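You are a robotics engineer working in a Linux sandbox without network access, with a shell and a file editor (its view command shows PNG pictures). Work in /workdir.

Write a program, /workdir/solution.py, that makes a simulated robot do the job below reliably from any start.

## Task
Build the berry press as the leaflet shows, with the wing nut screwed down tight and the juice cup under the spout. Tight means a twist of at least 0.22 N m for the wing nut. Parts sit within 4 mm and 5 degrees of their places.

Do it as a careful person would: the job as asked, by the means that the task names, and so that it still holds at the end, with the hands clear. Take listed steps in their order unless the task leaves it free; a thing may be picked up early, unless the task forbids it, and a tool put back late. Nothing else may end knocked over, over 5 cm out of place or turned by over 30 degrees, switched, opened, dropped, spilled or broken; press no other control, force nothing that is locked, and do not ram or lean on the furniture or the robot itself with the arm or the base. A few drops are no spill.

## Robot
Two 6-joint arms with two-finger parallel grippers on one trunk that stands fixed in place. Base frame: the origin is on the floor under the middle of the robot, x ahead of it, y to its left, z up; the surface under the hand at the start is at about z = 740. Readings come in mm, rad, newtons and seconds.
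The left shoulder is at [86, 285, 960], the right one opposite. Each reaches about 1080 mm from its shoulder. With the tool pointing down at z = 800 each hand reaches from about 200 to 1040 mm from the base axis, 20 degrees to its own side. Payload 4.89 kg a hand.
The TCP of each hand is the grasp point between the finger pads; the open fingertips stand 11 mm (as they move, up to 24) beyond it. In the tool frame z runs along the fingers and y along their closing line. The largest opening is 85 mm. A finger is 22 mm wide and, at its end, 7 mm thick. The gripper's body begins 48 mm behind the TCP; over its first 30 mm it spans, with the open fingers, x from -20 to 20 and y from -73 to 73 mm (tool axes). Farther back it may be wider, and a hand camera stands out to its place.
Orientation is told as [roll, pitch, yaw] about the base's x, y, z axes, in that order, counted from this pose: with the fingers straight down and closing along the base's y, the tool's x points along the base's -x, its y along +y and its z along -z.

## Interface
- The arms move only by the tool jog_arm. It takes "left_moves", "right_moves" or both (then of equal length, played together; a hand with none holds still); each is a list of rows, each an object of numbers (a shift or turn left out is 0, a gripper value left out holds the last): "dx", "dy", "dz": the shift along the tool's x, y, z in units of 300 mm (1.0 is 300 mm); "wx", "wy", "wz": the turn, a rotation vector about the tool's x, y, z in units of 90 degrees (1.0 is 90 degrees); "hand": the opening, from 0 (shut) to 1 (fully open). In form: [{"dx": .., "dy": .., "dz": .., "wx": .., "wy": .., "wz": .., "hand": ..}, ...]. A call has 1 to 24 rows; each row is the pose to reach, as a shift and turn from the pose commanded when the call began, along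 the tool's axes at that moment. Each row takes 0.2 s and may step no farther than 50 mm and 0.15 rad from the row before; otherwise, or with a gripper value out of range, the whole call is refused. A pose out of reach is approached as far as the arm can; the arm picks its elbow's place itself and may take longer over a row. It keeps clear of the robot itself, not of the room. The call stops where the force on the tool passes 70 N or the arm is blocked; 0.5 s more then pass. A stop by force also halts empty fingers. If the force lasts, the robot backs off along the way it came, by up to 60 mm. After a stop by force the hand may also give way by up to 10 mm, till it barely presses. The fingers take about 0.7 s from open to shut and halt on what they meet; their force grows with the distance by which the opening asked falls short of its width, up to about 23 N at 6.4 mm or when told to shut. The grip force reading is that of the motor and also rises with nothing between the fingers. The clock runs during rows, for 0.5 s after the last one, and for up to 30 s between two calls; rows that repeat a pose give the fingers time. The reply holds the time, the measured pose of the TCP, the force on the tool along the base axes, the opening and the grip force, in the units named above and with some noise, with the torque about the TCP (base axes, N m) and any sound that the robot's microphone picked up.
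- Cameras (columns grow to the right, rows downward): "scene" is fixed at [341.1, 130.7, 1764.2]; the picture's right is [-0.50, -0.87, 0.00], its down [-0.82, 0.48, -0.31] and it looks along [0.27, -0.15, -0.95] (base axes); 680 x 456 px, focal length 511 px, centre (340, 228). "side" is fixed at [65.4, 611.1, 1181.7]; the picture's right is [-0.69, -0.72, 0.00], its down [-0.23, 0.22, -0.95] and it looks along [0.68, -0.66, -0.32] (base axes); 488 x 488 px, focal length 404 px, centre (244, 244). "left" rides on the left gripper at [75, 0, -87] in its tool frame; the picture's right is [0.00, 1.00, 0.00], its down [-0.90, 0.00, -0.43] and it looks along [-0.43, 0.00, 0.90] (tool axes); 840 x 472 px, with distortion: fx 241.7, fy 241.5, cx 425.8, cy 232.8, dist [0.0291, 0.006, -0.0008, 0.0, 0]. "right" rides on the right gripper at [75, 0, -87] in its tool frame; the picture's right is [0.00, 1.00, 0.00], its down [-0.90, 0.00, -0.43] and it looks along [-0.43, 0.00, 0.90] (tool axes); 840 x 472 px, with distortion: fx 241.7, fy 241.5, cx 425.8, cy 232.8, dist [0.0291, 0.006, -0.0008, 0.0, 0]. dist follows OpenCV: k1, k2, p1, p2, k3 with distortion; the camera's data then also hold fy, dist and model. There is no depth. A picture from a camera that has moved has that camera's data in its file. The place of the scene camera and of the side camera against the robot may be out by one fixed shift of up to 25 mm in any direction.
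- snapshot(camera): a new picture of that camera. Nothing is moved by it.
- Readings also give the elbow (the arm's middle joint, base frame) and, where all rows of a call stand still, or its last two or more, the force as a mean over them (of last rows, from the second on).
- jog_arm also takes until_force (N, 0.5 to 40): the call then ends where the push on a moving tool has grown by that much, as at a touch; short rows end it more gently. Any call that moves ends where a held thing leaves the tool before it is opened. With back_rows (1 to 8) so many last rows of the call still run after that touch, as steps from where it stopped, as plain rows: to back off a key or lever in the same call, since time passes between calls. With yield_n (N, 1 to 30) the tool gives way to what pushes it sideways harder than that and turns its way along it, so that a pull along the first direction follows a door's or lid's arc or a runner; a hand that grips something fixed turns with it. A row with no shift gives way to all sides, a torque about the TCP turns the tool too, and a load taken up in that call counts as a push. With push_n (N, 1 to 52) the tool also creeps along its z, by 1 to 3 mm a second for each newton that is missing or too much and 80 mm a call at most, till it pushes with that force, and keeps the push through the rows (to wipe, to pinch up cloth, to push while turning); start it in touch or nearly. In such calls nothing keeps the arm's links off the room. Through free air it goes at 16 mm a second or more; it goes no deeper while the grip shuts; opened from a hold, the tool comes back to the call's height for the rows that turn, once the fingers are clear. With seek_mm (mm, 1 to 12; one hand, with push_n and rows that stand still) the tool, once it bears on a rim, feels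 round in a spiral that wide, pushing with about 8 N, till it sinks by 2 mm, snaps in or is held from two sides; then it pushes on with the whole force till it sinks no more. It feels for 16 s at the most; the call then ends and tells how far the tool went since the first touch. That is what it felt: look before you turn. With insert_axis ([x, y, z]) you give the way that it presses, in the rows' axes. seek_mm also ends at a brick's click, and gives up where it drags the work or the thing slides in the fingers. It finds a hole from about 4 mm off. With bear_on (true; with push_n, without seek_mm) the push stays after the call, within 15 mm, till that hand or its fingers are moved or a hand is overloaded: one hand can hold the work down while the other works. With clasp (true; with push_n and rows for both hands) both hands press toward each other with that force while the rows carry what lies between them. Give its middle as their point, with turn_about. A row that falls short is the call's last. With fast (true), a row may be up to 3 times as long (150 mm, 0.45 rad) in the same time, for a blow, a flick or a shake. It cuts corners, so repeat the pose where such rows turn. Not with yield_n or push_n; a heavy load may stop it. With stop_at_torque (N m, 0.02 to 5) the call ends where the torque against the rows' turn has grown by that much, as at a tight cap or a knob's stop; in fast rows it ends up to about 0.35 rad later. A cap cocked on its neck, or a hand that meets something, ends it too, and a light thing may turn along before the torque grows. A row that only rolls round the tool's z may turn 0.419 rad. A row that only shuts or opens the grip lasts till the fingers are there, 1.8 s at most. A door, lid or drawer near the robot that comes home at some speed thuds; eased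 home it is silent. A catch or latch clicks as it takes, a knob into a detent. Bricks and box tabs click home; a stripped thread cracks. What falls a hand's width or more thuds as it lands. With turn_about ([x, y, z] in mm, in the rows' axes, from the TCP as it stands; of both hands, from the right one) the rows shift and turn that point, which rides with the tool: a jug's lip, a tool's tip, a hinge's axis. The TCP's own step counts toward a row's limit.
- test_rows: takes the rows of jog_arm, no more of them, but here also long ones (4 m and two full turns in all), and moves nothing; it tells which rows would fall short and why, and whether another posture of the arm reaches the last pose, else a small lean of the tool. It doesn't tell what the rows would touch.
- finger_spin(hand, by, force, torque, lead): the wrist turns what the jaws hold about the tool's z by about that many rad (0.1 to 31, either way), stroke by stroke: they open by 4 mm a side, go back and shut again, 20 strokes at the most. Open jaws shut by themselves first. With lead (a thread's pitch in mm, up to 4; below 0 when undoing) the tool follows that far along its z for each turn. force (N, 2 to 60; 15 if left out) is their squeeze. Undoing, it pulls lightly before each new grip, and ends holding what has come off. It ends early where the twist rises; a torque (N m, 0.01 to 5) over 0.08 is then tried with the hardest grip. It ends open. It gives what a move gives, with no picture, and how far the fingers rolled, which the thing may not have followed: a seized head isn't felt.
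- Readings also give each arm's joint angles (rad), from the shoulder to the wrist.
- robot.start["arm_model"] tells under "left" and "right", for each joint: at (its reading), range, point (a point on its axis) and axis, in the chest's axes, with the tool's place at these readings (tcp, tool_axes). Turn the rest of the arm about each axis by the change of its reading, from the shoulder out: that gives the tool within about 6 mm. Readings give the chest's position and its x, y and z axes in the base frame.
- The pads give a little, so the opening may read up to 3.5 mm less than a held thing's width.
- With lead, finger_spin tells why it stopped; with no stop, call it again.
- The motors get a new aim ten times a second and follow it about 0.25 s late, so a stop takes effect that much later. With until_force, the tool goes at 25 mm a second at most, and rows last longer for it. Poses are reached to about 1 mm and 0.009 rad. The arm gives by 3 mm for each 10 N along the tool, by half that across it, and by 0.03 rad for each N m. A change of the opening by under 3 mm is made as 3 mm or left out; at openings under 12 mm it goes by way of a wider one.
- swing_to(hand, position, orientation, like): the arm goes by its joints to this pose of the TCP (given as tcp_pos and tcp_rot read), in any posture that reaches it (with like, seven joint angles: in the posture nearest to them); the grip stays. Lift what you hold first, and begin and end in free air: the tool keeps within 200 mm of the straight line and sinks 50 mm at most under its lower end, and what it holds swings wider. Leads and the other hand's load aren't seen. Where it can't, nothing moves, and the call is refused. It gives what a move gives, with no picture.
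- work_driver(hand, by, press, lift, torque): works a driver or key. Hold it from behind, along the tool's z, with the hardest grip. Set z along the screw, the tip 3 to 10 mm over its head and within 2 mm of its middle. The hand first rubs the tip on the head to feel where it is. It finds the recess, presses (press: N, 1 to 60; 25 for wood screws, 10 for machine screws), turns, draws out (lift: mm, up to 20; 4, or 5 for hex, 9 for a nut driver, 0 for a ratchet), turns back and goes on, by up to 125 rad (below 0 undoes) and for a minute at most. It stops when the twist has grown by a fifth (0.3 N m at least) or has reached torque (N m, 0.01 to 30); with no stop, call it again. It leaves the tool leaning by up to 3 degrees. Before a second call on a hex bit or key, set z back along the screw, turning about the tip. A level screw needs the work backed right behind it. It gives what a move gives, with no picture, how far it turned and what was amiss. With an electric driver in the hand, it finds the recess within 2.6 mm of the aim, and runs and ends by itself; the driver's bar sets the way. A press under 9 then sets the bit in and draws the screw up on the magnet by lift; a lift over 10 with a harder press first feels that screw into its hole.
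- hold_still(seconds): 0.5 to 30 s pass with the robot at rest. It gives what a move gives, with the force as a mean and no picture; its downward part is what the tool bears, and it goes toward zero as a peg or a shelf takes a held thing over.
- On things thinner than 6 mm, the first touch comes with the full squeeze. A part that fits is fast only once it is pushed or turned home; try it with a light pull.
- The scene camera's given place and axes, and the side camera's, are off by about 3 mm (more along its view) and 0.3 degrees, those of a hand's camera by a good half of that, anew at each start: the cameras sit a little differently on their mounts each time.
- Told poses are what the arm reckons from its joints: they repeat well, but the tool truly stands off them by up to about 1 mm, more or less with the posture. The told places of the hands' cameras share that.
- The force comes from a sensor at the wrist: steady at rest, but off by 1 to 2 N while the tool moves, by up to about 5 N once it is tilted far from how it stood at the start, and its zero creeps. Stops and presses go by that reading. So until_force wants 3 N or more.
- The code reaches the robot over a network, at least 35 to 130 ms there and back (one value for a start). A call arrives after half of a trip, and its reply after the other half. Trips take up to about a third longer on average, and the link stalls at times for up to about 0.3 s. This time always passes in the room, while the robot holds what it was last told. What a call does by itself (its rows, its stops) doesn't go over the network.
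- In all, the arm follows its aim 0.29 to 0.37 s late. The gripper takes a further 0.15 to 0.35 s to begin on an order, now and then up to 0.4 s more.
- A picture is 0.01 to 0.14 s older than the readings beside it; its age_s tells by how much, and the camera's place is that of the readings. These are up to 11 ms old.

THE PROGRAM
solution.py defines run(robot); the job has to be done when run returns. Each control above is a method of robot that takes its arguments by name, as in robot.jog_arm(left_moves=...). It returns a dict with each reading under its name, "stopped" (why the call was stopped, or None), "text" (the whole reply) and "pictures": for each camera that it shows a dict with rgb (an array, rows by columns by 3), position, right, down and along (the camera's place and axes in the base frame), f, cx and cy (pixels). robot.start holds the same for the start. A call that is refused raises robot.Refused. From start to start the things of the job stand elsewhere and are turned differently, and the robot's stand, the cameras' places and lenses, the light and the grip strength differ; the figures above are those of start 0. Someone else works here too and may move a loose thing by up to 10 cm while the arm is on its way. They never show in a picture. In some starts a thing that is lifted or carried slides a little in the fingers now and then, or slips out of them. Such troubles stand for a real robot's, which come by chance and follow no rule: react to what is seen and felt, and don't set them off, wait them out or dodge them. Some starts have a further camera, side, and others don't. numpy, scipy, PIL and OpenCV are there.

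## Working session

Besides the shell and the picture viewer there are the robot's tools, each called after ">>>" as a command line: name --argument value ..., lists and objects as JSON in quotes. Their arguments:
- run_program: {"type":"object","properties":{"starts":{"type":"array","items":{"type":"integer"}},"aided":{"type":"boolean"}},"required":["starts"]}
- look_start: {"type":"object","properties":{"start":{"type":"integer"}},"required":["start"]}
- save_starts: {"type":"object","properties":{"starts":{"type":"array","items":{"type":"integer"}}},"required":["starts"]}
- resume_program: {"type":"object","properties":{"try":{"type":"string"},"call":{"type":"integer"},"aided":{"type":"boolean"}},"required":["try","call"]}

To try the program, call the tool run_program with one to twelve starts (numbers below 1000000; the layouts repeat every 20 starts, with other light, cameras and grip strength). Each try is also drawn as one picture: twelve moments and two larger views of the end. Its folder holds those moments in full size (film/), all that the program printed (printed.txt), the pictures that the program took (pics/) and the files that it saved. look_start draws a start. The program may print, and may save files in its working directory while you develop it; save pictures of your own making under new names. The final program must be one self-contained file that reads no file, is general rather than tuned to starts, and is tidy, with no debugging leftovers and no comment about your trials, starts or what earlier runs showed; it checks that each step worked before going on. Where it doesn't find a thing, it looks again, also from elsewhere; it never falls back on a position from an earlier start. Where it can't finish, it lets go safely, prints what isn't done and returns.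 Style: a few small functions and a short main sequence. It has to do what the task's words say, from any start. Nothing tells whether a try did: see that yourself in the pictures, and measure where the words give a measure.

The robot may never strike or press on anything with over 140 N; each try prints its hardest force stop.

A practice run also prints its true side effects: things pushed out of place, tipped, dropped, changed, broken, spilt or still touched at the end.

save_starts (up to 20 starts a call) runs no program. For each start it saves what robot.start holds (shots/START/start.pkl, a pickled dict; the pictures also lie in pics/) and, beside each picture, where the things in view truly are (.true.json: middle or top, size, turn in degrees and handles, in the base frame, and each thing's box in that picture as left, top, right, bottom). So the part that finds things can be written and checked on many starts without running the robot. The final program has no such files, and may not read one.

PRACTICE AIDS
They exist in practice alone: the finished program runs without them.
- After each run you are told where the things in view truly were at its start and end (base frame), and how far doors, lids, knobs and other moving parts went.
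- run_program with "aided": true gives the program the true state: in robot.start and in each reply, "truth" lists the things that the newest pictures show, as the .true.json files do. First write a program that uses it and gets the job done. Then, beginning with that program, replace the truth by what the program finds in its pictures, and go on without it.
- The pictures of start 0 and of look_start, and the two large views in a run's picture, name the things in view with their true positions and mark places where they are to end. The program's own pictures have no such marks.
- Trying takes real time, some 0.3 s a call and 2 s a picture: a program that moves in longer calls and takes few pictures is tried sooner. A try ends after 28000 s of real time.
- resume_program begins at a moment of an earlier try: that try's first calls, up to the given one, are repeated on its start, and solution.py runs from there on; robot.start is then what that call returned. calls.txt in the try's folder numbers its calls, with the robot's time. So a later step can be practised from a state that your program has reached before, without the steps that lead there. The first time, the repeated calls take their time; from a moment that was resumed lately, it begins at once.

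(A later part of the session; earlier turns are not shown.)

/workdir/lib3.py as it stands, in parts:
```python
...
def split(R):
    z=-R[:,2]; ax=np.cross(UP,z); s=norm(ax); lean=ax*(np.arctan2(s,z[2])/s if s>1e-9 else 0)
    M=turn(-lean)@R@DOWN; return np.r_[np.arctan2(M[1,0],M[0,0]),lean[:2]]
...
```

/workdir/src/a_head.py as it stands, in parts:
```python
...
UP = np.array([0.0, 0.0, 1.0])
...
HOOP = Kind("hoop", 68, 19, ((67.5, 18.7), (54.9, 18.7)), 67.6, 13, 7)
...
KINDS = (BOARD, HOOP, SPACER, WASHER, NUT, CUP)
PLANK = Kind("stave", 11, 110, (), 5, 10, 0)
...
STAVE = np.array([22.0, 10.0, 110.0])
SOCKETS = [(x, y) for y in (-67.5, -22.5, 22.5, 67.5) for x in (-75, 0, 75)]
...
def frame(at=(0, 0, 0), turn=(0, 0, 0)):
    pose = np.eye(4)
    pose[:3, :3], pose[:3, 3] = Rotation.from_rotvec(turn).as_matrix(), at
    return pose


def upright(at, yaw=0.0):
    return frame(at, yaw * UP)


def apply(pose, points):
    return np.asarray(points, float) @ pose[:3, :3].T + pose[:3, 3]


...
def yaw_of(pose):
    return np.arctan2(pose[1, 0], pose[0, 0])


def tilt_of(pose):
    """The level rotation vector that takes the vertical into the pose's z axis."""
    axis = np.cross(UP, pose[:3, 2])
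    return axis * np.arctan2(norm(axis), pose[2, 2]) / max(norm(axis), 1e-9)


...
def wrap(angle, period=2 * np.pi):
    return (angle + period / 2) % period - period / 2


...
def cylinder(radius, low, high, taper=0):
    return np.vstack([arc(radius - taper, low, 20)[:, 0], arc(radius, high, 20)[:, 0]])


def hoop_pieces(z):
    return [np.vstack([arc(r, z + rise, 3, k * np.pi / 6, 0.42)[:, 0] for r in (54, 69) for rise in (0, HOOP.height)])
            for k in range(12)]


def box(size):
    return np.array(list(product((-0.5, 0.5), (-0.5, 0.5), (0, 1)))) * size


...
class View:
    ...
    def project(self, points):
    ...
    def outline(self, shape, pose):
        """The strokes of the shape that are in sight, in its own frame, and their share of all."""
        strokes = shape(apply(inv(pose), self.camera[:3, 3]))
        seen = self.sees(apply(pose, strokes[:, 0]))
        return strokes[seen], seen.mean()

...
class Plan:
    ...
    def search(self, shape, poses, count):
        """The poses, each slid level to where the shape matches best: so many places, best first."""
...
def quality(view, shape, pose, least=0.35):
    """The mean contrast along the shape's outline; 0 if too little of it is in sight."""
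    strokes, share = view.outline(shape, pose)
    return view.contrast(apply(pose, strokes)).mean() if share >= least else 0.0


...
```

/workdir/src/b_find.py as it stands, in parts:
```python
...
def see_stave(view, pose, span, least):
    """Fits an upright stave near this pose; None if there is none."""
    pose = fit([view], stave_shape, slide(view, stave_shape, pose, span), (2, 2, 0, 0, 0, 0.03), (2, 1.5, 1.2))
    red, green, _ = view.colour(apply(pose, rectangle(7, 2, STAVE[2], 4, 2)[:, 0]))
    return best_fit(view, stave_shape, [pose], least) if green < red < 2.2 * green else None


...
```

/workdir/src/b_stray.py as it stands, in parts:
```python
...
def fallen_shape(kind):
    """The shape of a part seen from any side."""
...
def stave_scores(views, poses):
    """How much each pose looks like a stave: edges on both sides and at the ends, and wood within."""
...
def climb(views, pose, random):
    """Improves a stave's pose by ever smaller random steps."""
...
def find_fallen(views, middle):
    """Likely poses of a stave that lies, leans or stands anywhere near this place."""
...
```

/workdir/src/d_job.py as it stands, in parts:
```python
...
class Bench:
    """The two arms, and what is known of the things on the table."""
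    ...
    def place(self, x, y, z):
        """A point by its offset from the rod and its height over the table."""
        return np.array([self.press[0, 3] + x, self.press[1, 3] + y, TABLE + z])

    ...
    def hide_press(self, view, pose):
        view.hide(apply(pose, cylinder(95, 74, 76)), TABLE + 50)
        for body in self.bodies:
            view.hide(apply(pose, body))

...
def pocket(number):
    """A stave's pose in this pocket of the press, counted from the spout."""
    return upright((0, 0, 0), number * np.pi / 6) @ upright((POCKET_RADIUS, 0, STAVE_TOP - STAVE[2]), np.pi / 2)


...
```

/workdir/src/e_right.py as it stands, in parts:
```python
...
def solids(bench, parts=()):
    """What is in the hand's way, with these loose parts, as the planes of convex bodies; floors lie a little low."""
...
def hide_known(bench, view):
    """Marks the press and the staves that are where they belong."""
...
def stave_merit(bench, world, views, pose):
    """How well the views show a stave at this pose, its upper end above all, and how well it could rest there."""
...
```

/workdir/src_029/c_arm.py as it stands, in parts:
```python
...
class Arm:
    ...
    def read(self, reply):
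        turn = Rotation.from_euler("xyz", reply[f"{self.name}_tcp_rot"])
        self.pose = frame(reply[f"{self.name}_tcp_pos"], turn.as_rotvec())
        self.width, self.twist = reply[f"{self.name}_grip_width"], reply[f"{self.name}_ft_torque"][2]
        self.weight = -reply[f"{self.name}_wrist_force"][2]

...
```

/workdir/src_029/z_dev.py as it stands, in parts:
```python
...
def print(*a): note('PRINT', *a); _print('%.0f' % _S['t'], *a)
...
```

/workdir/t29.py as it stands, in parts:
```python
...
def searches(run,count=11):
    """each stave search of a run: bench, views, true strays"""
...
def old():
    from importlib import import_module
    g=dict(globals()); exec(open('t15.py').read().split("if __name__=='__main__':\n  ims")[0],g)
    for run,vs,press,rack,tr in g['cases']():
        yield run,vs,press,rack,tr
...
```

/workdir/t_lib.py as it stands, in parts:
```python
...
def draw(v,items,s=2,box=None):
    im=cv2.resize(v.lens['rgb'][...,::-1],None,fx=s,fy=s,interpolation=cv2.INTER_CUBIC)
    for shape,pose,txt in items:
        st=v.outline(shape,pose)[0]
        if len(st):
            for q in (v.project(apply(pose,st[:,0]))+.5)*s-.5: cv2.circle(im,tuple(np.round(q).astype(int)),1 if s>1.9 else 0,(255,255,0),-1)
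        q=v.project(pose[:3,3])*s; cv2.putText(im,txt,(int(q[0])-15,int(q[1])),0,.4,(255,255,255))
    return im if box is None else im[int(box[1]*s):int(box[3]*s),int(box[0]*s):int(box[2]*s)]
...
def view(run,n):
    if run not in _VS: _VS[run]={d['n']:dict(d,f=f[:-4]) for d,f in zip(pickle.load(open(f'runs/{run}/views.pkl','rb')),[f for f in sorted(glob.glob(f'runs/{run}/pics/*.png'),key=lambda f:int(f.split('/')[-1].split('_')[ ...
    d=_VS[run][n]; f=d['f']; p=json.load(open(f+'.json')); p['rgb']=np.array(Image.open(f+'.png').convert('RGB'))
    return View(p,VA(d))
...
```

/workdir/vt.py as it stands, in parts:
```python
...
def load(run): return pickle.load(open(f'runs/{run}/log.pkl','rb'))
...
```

View /workdir/v/o.png

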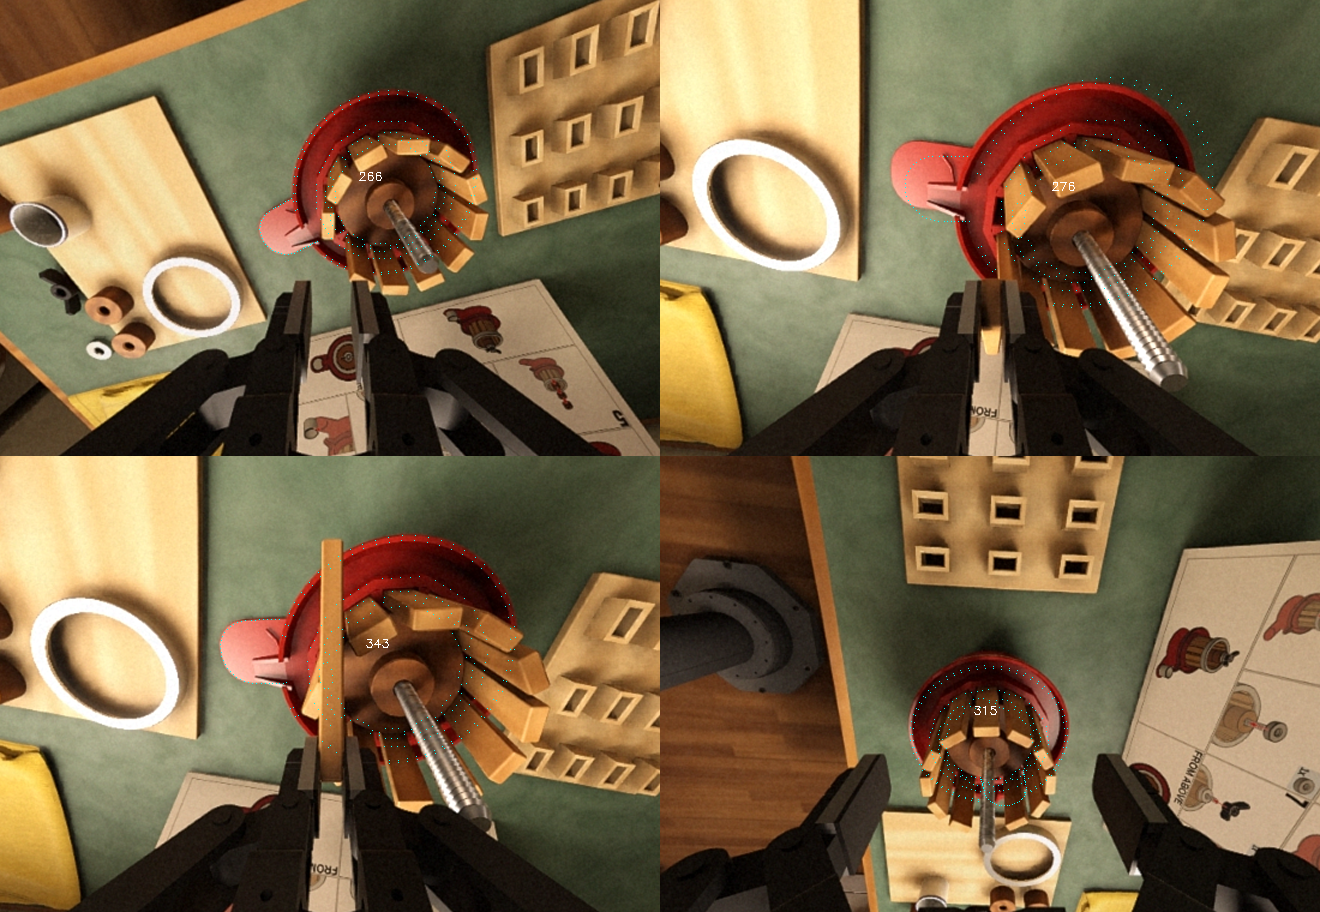

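```bash
cd /workdir && awk '$2>250 && $2<295' runs/030_start143/notes.txt | cut -c1-150 | sed 's/stopped in row \([0-9]*\).*/r\1/'; echo; awk '$2>690 && $2<1200' runs/030_start139/notes.txt | cut -c1-200 | sed 's/stopped in row \([0-9]*\).*/r\1/; s/ y-\?0.000 t0.000,0.000//g' | grep -v "parts v[0-9]*$" | head -70
```

```text
 149  250.7   fit v149 press_ 0.89 OK [620.8 126.1 740.0 y-1.578 t0.000,0.000]
 149  250.7   fit v149 stave_ 0.93 OK [677.4 125.9 802.0 y1.564 t0.000,0.000]
 149  250.7 ======== True
 149  250.7 > achieve    9
 152  256.8   fit v152 <lambd 0.73 OK [614.0 338.8 752.0 y-0.010 t0.000,0.000]
 152  256.8   fit v152 stave_ 0.68 OK [539.6 361.9 752.0 y-0.003 t0.000,0.000]
 155  261.4   take [539.1 362.1 870.6 y-0.005 t-0.000,-0.003] w 9.9 load [0.2 -0.2 -118.6 y0.002 t-0.000,0.003]
 156  262.8   ! left [539.1, 362.5, 909.7] F [0.6, 0.1, 0.0] w 0.0 r5
 156  262.8   PRINT Trouble: the part slipped out of the fingers
 158  265.2   fit v158 <lambd 0.84 OK [613.3 339.1 752.0 y-0.008 t0.000,0.000]
 178  289.7   PRINT Trouble: the fallen stave is not in sight

 396  693.3   parts v396 cup[878.7 -196.4 752.0 y-0.001 t0.000,0.000] 0.86 wing[668.3 -58.0 752.0 y1.790 t0.000,0.000] 0.71
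 400  700.0   parts v400 wing[668.5 -59.4 752.0 y1.563 t0.000,0.000] 0.96 cup[878.6 -197.8 752.0] 0.91
 402  705.4   again (v400 v402) [668.4 -59.2 752.0 y1.570 t0.000,0.000] 0.89 
 405  710.2   again (v405) [668.6 -57.0 752.0 y-3.103 t0.000,0.000] 0.80 
 406  712.0   take [668.2 -64.9 780.6 y1.565 t0.426,0.002] w 24.8 load [-6.6 -0.3 -28.4 y0.003 t-0.004,0.426]
 411  722.5   fit v411 shape 0.57 OK [814.9 196.2 1006.9 y0.652 t-0.023,0.038]
 411  722.5   fit v411 press_ 0.86 OK [814.3 196.1 740.0 y-1.619 t0.000,0.000]
 411  722.5   load [-5.5 0.0 -27.9 y-0.039 t0.002,0.473] [814.4 196.8 1006.9 y0.652 t-0.023,0.038] 
 414  727.2   ! right [808.5, 191.6, 991.6] F [0.4, 2.0, -2.0] w 24.8 r6
 414  727.2   fed [814.6 196.6 964.2 y0.652 t0.005,0.000]
 415  728.7   release [808.5 191.6 991.6 y0.686 t0.303,-0.367]
 417  730.3   fit v417 press_ 0.00 NO [814.3 196.2 740.0 y-1.611 t0.000,0.000]
 417  730.3   fit v417 press_ 0.21 NO [853.6 222.8 740.0 y0.243 t0.000,0.000]
 417  730.3   PRINT Trouble: the press is not where it was
 421  736.5   parts v421 cup[886.0 -194.5 740.0 y0.002 t0.000,0.000] 0.83
 423  741.4   parts v423 cup[881.1 -195.0 740.0 y-0.071 t0.000,0.000] 0.89
 425  745.9   parts v425 cup[886.1 -200.3 740.0 y0.013 t0.000,0.000] 0.81
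 427  750.5   parts v427 cup[876.7 -196.4 752.0] 0.91 spac[1047.3 114.5 748.1 y0.001 t0.447,0.075] 0.70
 429  755.8   parts v429 cup[885.1 -189.1 740.0 y-0.009 t0.000,0.000] 0.84
 431  760.3   parts v431 cup[877.9 -194.5 752.0] 0.88
 454  809.6   parts v454 cup[889.9 -202.1 740.0] 0.85
 456  814.0   parts v456 cup[877.8 -197.6 752.0] 0.93
 458  818.5   parts v458 cup[877.4 -196.8 752.0 y0.002 t0.000,0.000] 0.94
 460  823.3   parts v460 cup[891.5 -194.7 740.0 y0.002 t0.000,0.000] 0.83
 462  827.7   parts v462 cup[878.8 -195.8 752.0] 0.91
 464  832.4   parts v464 cup[877.7 -195.8 752.0 y-0.001 t0.000,0.000] 0.93
 468  842.0   parts v468 cup[879.7 -194.4 752.0] 0.90
 470  846.1   parts v470 cup[878.4 -193.6 752.0] 0.92
 473  881.7   parts v473 cup[876.8 -196.2 752.0] 0.92 spac[1056.0 112.8 747.3 y-0.009 t0.545,-0.128] 0.82
 484  905.8   parts v484 cup[876.6 -196.2 752.0] 0.91 spac[1044.8 97.4 752.0 y0.075 t0.000,0.000] 0.77
 486  910.0   parts v486 spac[1057.0 96.3 758.4 y-0.008 t0.015,-0.505] 0.81
 495  935.9   parts v495 cup[878.1 -195.8 752.0] 0.93
 497  940.3   parts v497 cup[877.7 -196.6 752.0] 0.90
 497  940.3   PRINT Trouble: no wing nut is in sight
 500  947.7   fit v500 press_ 0.00 NO [814.1 196.1 740.0 y-1.617 t0.000,0.000]
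 500  947.7   fit v500 press_ 0.26 NO [872.7 225.2 740.0 y0.280 t0.000,0.000]
 500  947.7   PRINT Trouble: the press is not where it was
 503  952.8   parts v503 cup[879.0 -196.2 752.0 y-0.001 t0.000,0.000] 0.85
 505  957.3   parts v505 cup[877.5 -195.6 752.0] 0.86
 507  962.2   parts v507 cup[885.6 -200.9 740.0 y-0.001 t0.000,0.000] 0.84
 509  966.7   parts v509 cup[876.8 -196.4 752.0] 0.93 spac[1051.4 116.9 745.9 y0.000 t0.465,0.006] 0.72
 511  971.8   parts v511 cup[885.5 -189.4 740.0] 0.83
 513  976.4   parts v513 cup[877.8 -194.5 752.0] 0.88
 537 1026.8   parts v537 cup[889.6 -202.0 740.0] 0.83
 539 1031.5   parts v539 cup[878.0 -197.7 752.0] 0.91
 541 1035.9   parts v541 cup[877.1 -196.7 752.0] 0.95
 543 1040.9   parts v543 cup[891.7 -193.6 740.0] 0.78
 545 1045.2   parts v545 cup[878.8 -196.1 752.0] 0.92
 547 1049.5   parts v547 cup[877.8 -195.6 752.0 y-0.001 t0.000,0.000] 0.95
 551 1059.1   parts v551 cup[879.6 -193.9 752.0] 0.90
 553 1063.6   parts v553 cup[878.5 -193.7 752.0] 0.93
 556 1099.0   parts v556 cup[876.7 -196.3 752.0] 0.90 spac[1044.9 97.0 752.0 y0.082 t0.000,0.000] 0.73
 558 1103.6   parts v558 spac[1061.6 94.9 753.1 y-0.005 t0.010,-0.473] 0.72
 571 1131.5   parts v571 cup[876.7 -196.5 752.0] 0.93 spac[1054.3 112.1 746.4 y-0.006 t0.535,-0.089] 0.74
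 573 1135.7   parts v573 spac[1053.7 105.0 750.8 y-0.056 t0.340,-0.219] 0.78
 578 1150.7   PRINT Trouble: no wing nut is in sight
 580 1154.9   fit v580 press_ 0.92 OK [813.4 194.0 740.0 y-1.615 t0.000,0.000]
 580 1154.9   fit v580 shape 0.44 OK [813.7 193.9 962.1 y0.277 t-0.001,0.003]
 580 1154.9 ======== True
 580 1154.9 > achieve   
 581 1154.9   fit v581 press_ 0.94 OK [813.4 194.1 740.0 y-1.615 t0.000,0.000]
 586 1165.0   release [813.2 195.2 979.8 y-1.854 t-0.001,-0.002]
 591 1176.0   release [813.5 196.3 979.6 y-1.871 t0.001,0.002]
 596 1187.3   release [813.7 196.6 980.1 y-1.867 t-0.001,-0.002]
 601 1198.5   release [813.8 196.3 979.6 y-1.867 t0.003,-0.001]
```

```bash
cd /workdir && cat > o.py <<'E'
exec(open('t29.py').read().split("def old()")[0])
for b,vs,tr,_ in searches('030_start143',10):
    for v in vs: hide_known(b,v)
    true=upright((497,284,807),np.radians(-58+90)); w=solids(b)
    for y in (0,np.pi/2):
        p=climb(vs,true@upright((0,0,0),y),np.random.default_rng(0)); print(fp(p),stave_scores(vs,p[None]),stave_merit(b,w,vs,p),[round(quality(v,stave_shape,p@frame(-55*UP)),2) for v in vs])
    f=sorted([(stave_merit(b,w,vs,p),p) for p in find_fallen(vs,b.place(0,110,0))],key=lambda f:-f[0]); print([(round(m,2),p[:3,3].round()) for m,p in f[:4]])
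    ims=[]
    for v in vs:
        q=v.project(true[:3,3]); 
        if 0<q[0]<840 and 0<q[1]<472:
            x,y=np.clip(q[0],90,750),np.clip(q[1],70,400); ims.append(draw(v,[(fallen_shape(PLANK),p,'')],2,(int(x)-90,int(y)-70,int(x)+90,int(y)+70)))
    while len(ims)%4: ims.append(ims[0]*0)
    cv2.imwrite('v/o.png',np.vstack([np.hstack(ims[k:k+4]) for k in range(0,len(ims),4)])); break
E
python3 o.py
```

```text
[506.7 292.3 800.2 y1.705 t-0.194,-0.051] [-0.02815857] -0.04021260865507695 [0.0, np.float64(0.38), np.float64(-0.03), np.float64(0.25), np.float64(0.4), 0.0, 0.0, 0.0, np.float64(0.29), np.float64(-0.0)]
[506.0 284.9 817.4 y1.544 t0.324,-0.022] [-0.16067813] -0.18871430253385893 [0.0, np.float64(0.01), np.float64(0.06), np.float64(0.12), np.float64(0.51), 0.0, 0.0, np.float64(-0.05), np.float64(-0.03), np.float64(-0.0)]
[(np.float64(0.41), array([539., 362., 832.])), (np.float64(0.4), array([539., 362., 831.])), (np.float64(0.39), array([540., 362., 807.])), (np.float64(0.28), array([715., 301., 757.]))]
```

View /workdir/v/o.png

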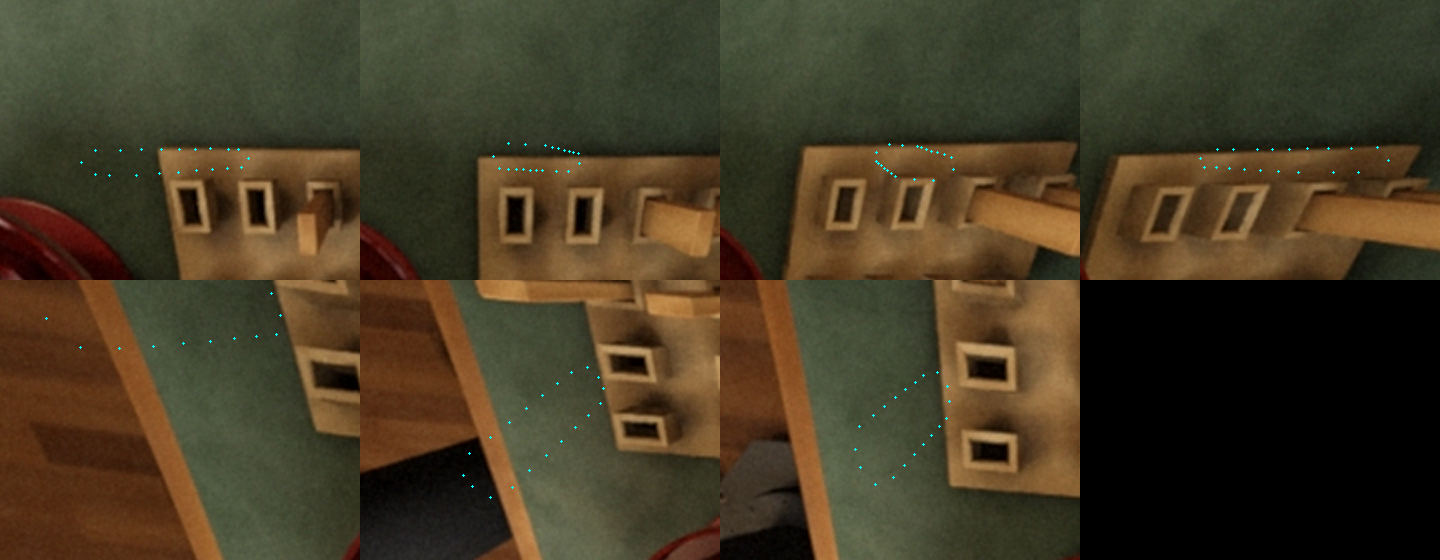

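```bash
cd /workdir && grep "<lambd" runs/030_start143/notes.txt | grep " 752.0" | awk '{print $1,$2,$6,$7,$8,$9,$11}' | awk 'NR%5==0' | head -12; cat > t39.py <<'E'
"""see_stave at full and at emptied sockets, in the hover views"""
exec(open('t_lib.py').read()); import re
PAT=r'\[([-0-9. ]+) y([-0-9.]+) t'
tr,fa=[],[]
for run in sorted(glob.glob('runs/029_start*')+glob.glob('runs/030_start1[34]*')):
    run=run[5:]; L=open(f'runs/{run}/notes.txt').read().split('\n'); k=0
    if any('slipped' in l and int(l.split()[0])<270 for l in L if l) or run.endswith('132'): continue
    for a,b in zip(L,L[1:]):
        if '<lambd' in a and ' 752.0' in a and 'stave_' in b and a.split()[3]==b.split()[3]:
            m=re.search(PAT,a); rack=upright(list(map(float,m.group(1).split())),float(m.group(2))); v=view(run,int(a.split()[3][1:]))
            def q(s):
                p=see_stave(v,rack@frame((*s,0)),4,-1); return -1 if p is None else quality(v,stave_shape,p,.15)
            tr.append(q(SOCKETS[k]))
            if k>=1: fa.append(q(SOCKETS[k-1]))
            if k>=3: fa.append(q(SOCKETS[k-3]))
            k+=1
print('true',len(tr),np.percentile(tr,[0,1,5,25,50]).round(2)); print('false',len(fa),np.percentile(fa,[50,75,90,95,99,100]).round(2))
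E
python3 t39.py
cat > t40.py <<'E'
"""replays the bench state for each press fit of a run"""
exec(open('t_lib.py').read()); import re
PAT=r'\[([-0-9. ]+) y([-0-9.]+) t'
class R0:
    def __init__(s,i): s.start=pickle.load(open(f'shots/{i%20}/start.pkl','rb'))
def press_views(run):
    b=Bench(R0(int(run.split('start')[1]))); cur=None
    for l in open(f'runs/{run}/notes.txt').read().split('\n'):
        if '> achieve' in l: cur=l.split('achieve')[1].split()
        if '======== True' in l and cur:
            if len(cur)==1: b.bodies.append(apply(pocket(int(cur[0]))@frame((0,0,22)),box(STAVE+(2,2,-22))))
            else:
                kind=[k for k in KINDS if k.name==' '.join(cur[:-1])][0]; seat=int(cur[-1]); b.bodies+=hoop_pieces(seat) if kind is HOOP else [cylinder(kind.foot+1,seat,seat+kind.rings[0][1])]
        if ' press_ ' in l and len(b.bodies)>1:
            m=re.search(PAT,l); b.press=upright(list(map(float,m.group(1).split())),float(m.group(2)))
            yield b,int(l.split()[3][1:]),float(l.split()[5]),cur
if __name__=='__main__':
  out=[]
  for run in sorted(glob.glob('runs/029_start*')+glob.glob('runs/030_start*')):
    for b,n,q,cur in press_views(run[5:]):
        if len(b.bodies)>20:
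            v=view(run[5:],n); b.hide_press(v,b.press); out.append((round(v.outline(press_shape,b.press)[1],2),q,run[-3:],n,' '.join(cur),v.arm.width,round(norm(tilt_of(v.tool)),2),round(wrap(yaw_of(v.tool)-yaw_of(b.press)),2)))
  out.sort(); print(len(out),np.percentile([o[0] for o in out],[5,25,50])); [print(*o) for o in out[:10]]; print(*sorted(o[1] for o in out)[:12])
E
python3 t40.py
```

```text
109 183.2 0.63 OK [613.8 338.0 y-0.010
180 318.4 0.84 OK [613.5 339.2 y-0.008
283 546.9 0.84 OK [613.1 339.2 y-0.009
388 780.8 0.71 OK [613.4 338.8 y-0.009
485 985.6 0.86 OK [574.3 304.0 y0.552
588 1211.0 0.91 OK [574.3 303.9 y0.550
698 1459.8 0.90 OK [574.3 303.9 y0.549
808 1715.6 0.90 OK [574.2 304.1 y0.550
918 1973.9 0.90 OK [574.4 303.9 y0.550
1028 2234.1 0.91 OK [574.1 303.9 y0.550
true 228 [0.44 0.46 0.52 0.65 0.74]
false 380 [0.15 0.75 0.8  0.81 0.86 0.88]
316 [0.18 0.27 0.29]
0.13 0.0 139 500 wing nut 222 85.2 0.43 2.3
0.15 0.0 139 417 wing nut 222 41.9 0.48 2.3
0.15 0.77 135 400 washer 202 54.4 0.49 2.27
0.16 0.84 139 360 spacer 174 46.8 0.43 2.3
0.16 0.88 139 341 spacer 146 64.5 0.45 2.3
0.17 0.8 135 351 spacer 146 64.8 0.43 2.27
0.17 0.84 139 366 spacer 174 63.9 0.44 2.3
0.17 0.85 139 317 spacer 118 64.5 0.44 2.3
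0.17 0.85 139 384 washer 202 38.1 0.42 2.31
0.17 0.86 139 335 spacer 146 47.7 0.42 2.3
0.0 0.0 0.21 0.26 0.58 0.6 0.64 0.67 0.69 0.7 0.7 0.7
```

```bash
cd /workdir && sed -i 's/            if k>=1: fa.append(q(SOCKETS\[k-1\]))//' t39.py && python3 t39.py
```

```text
true 228 [0.44 0.46 0.52 0.65 0.74]
false 171 [-1.    0.14  0.21  0.24  0.29  0.34]
```

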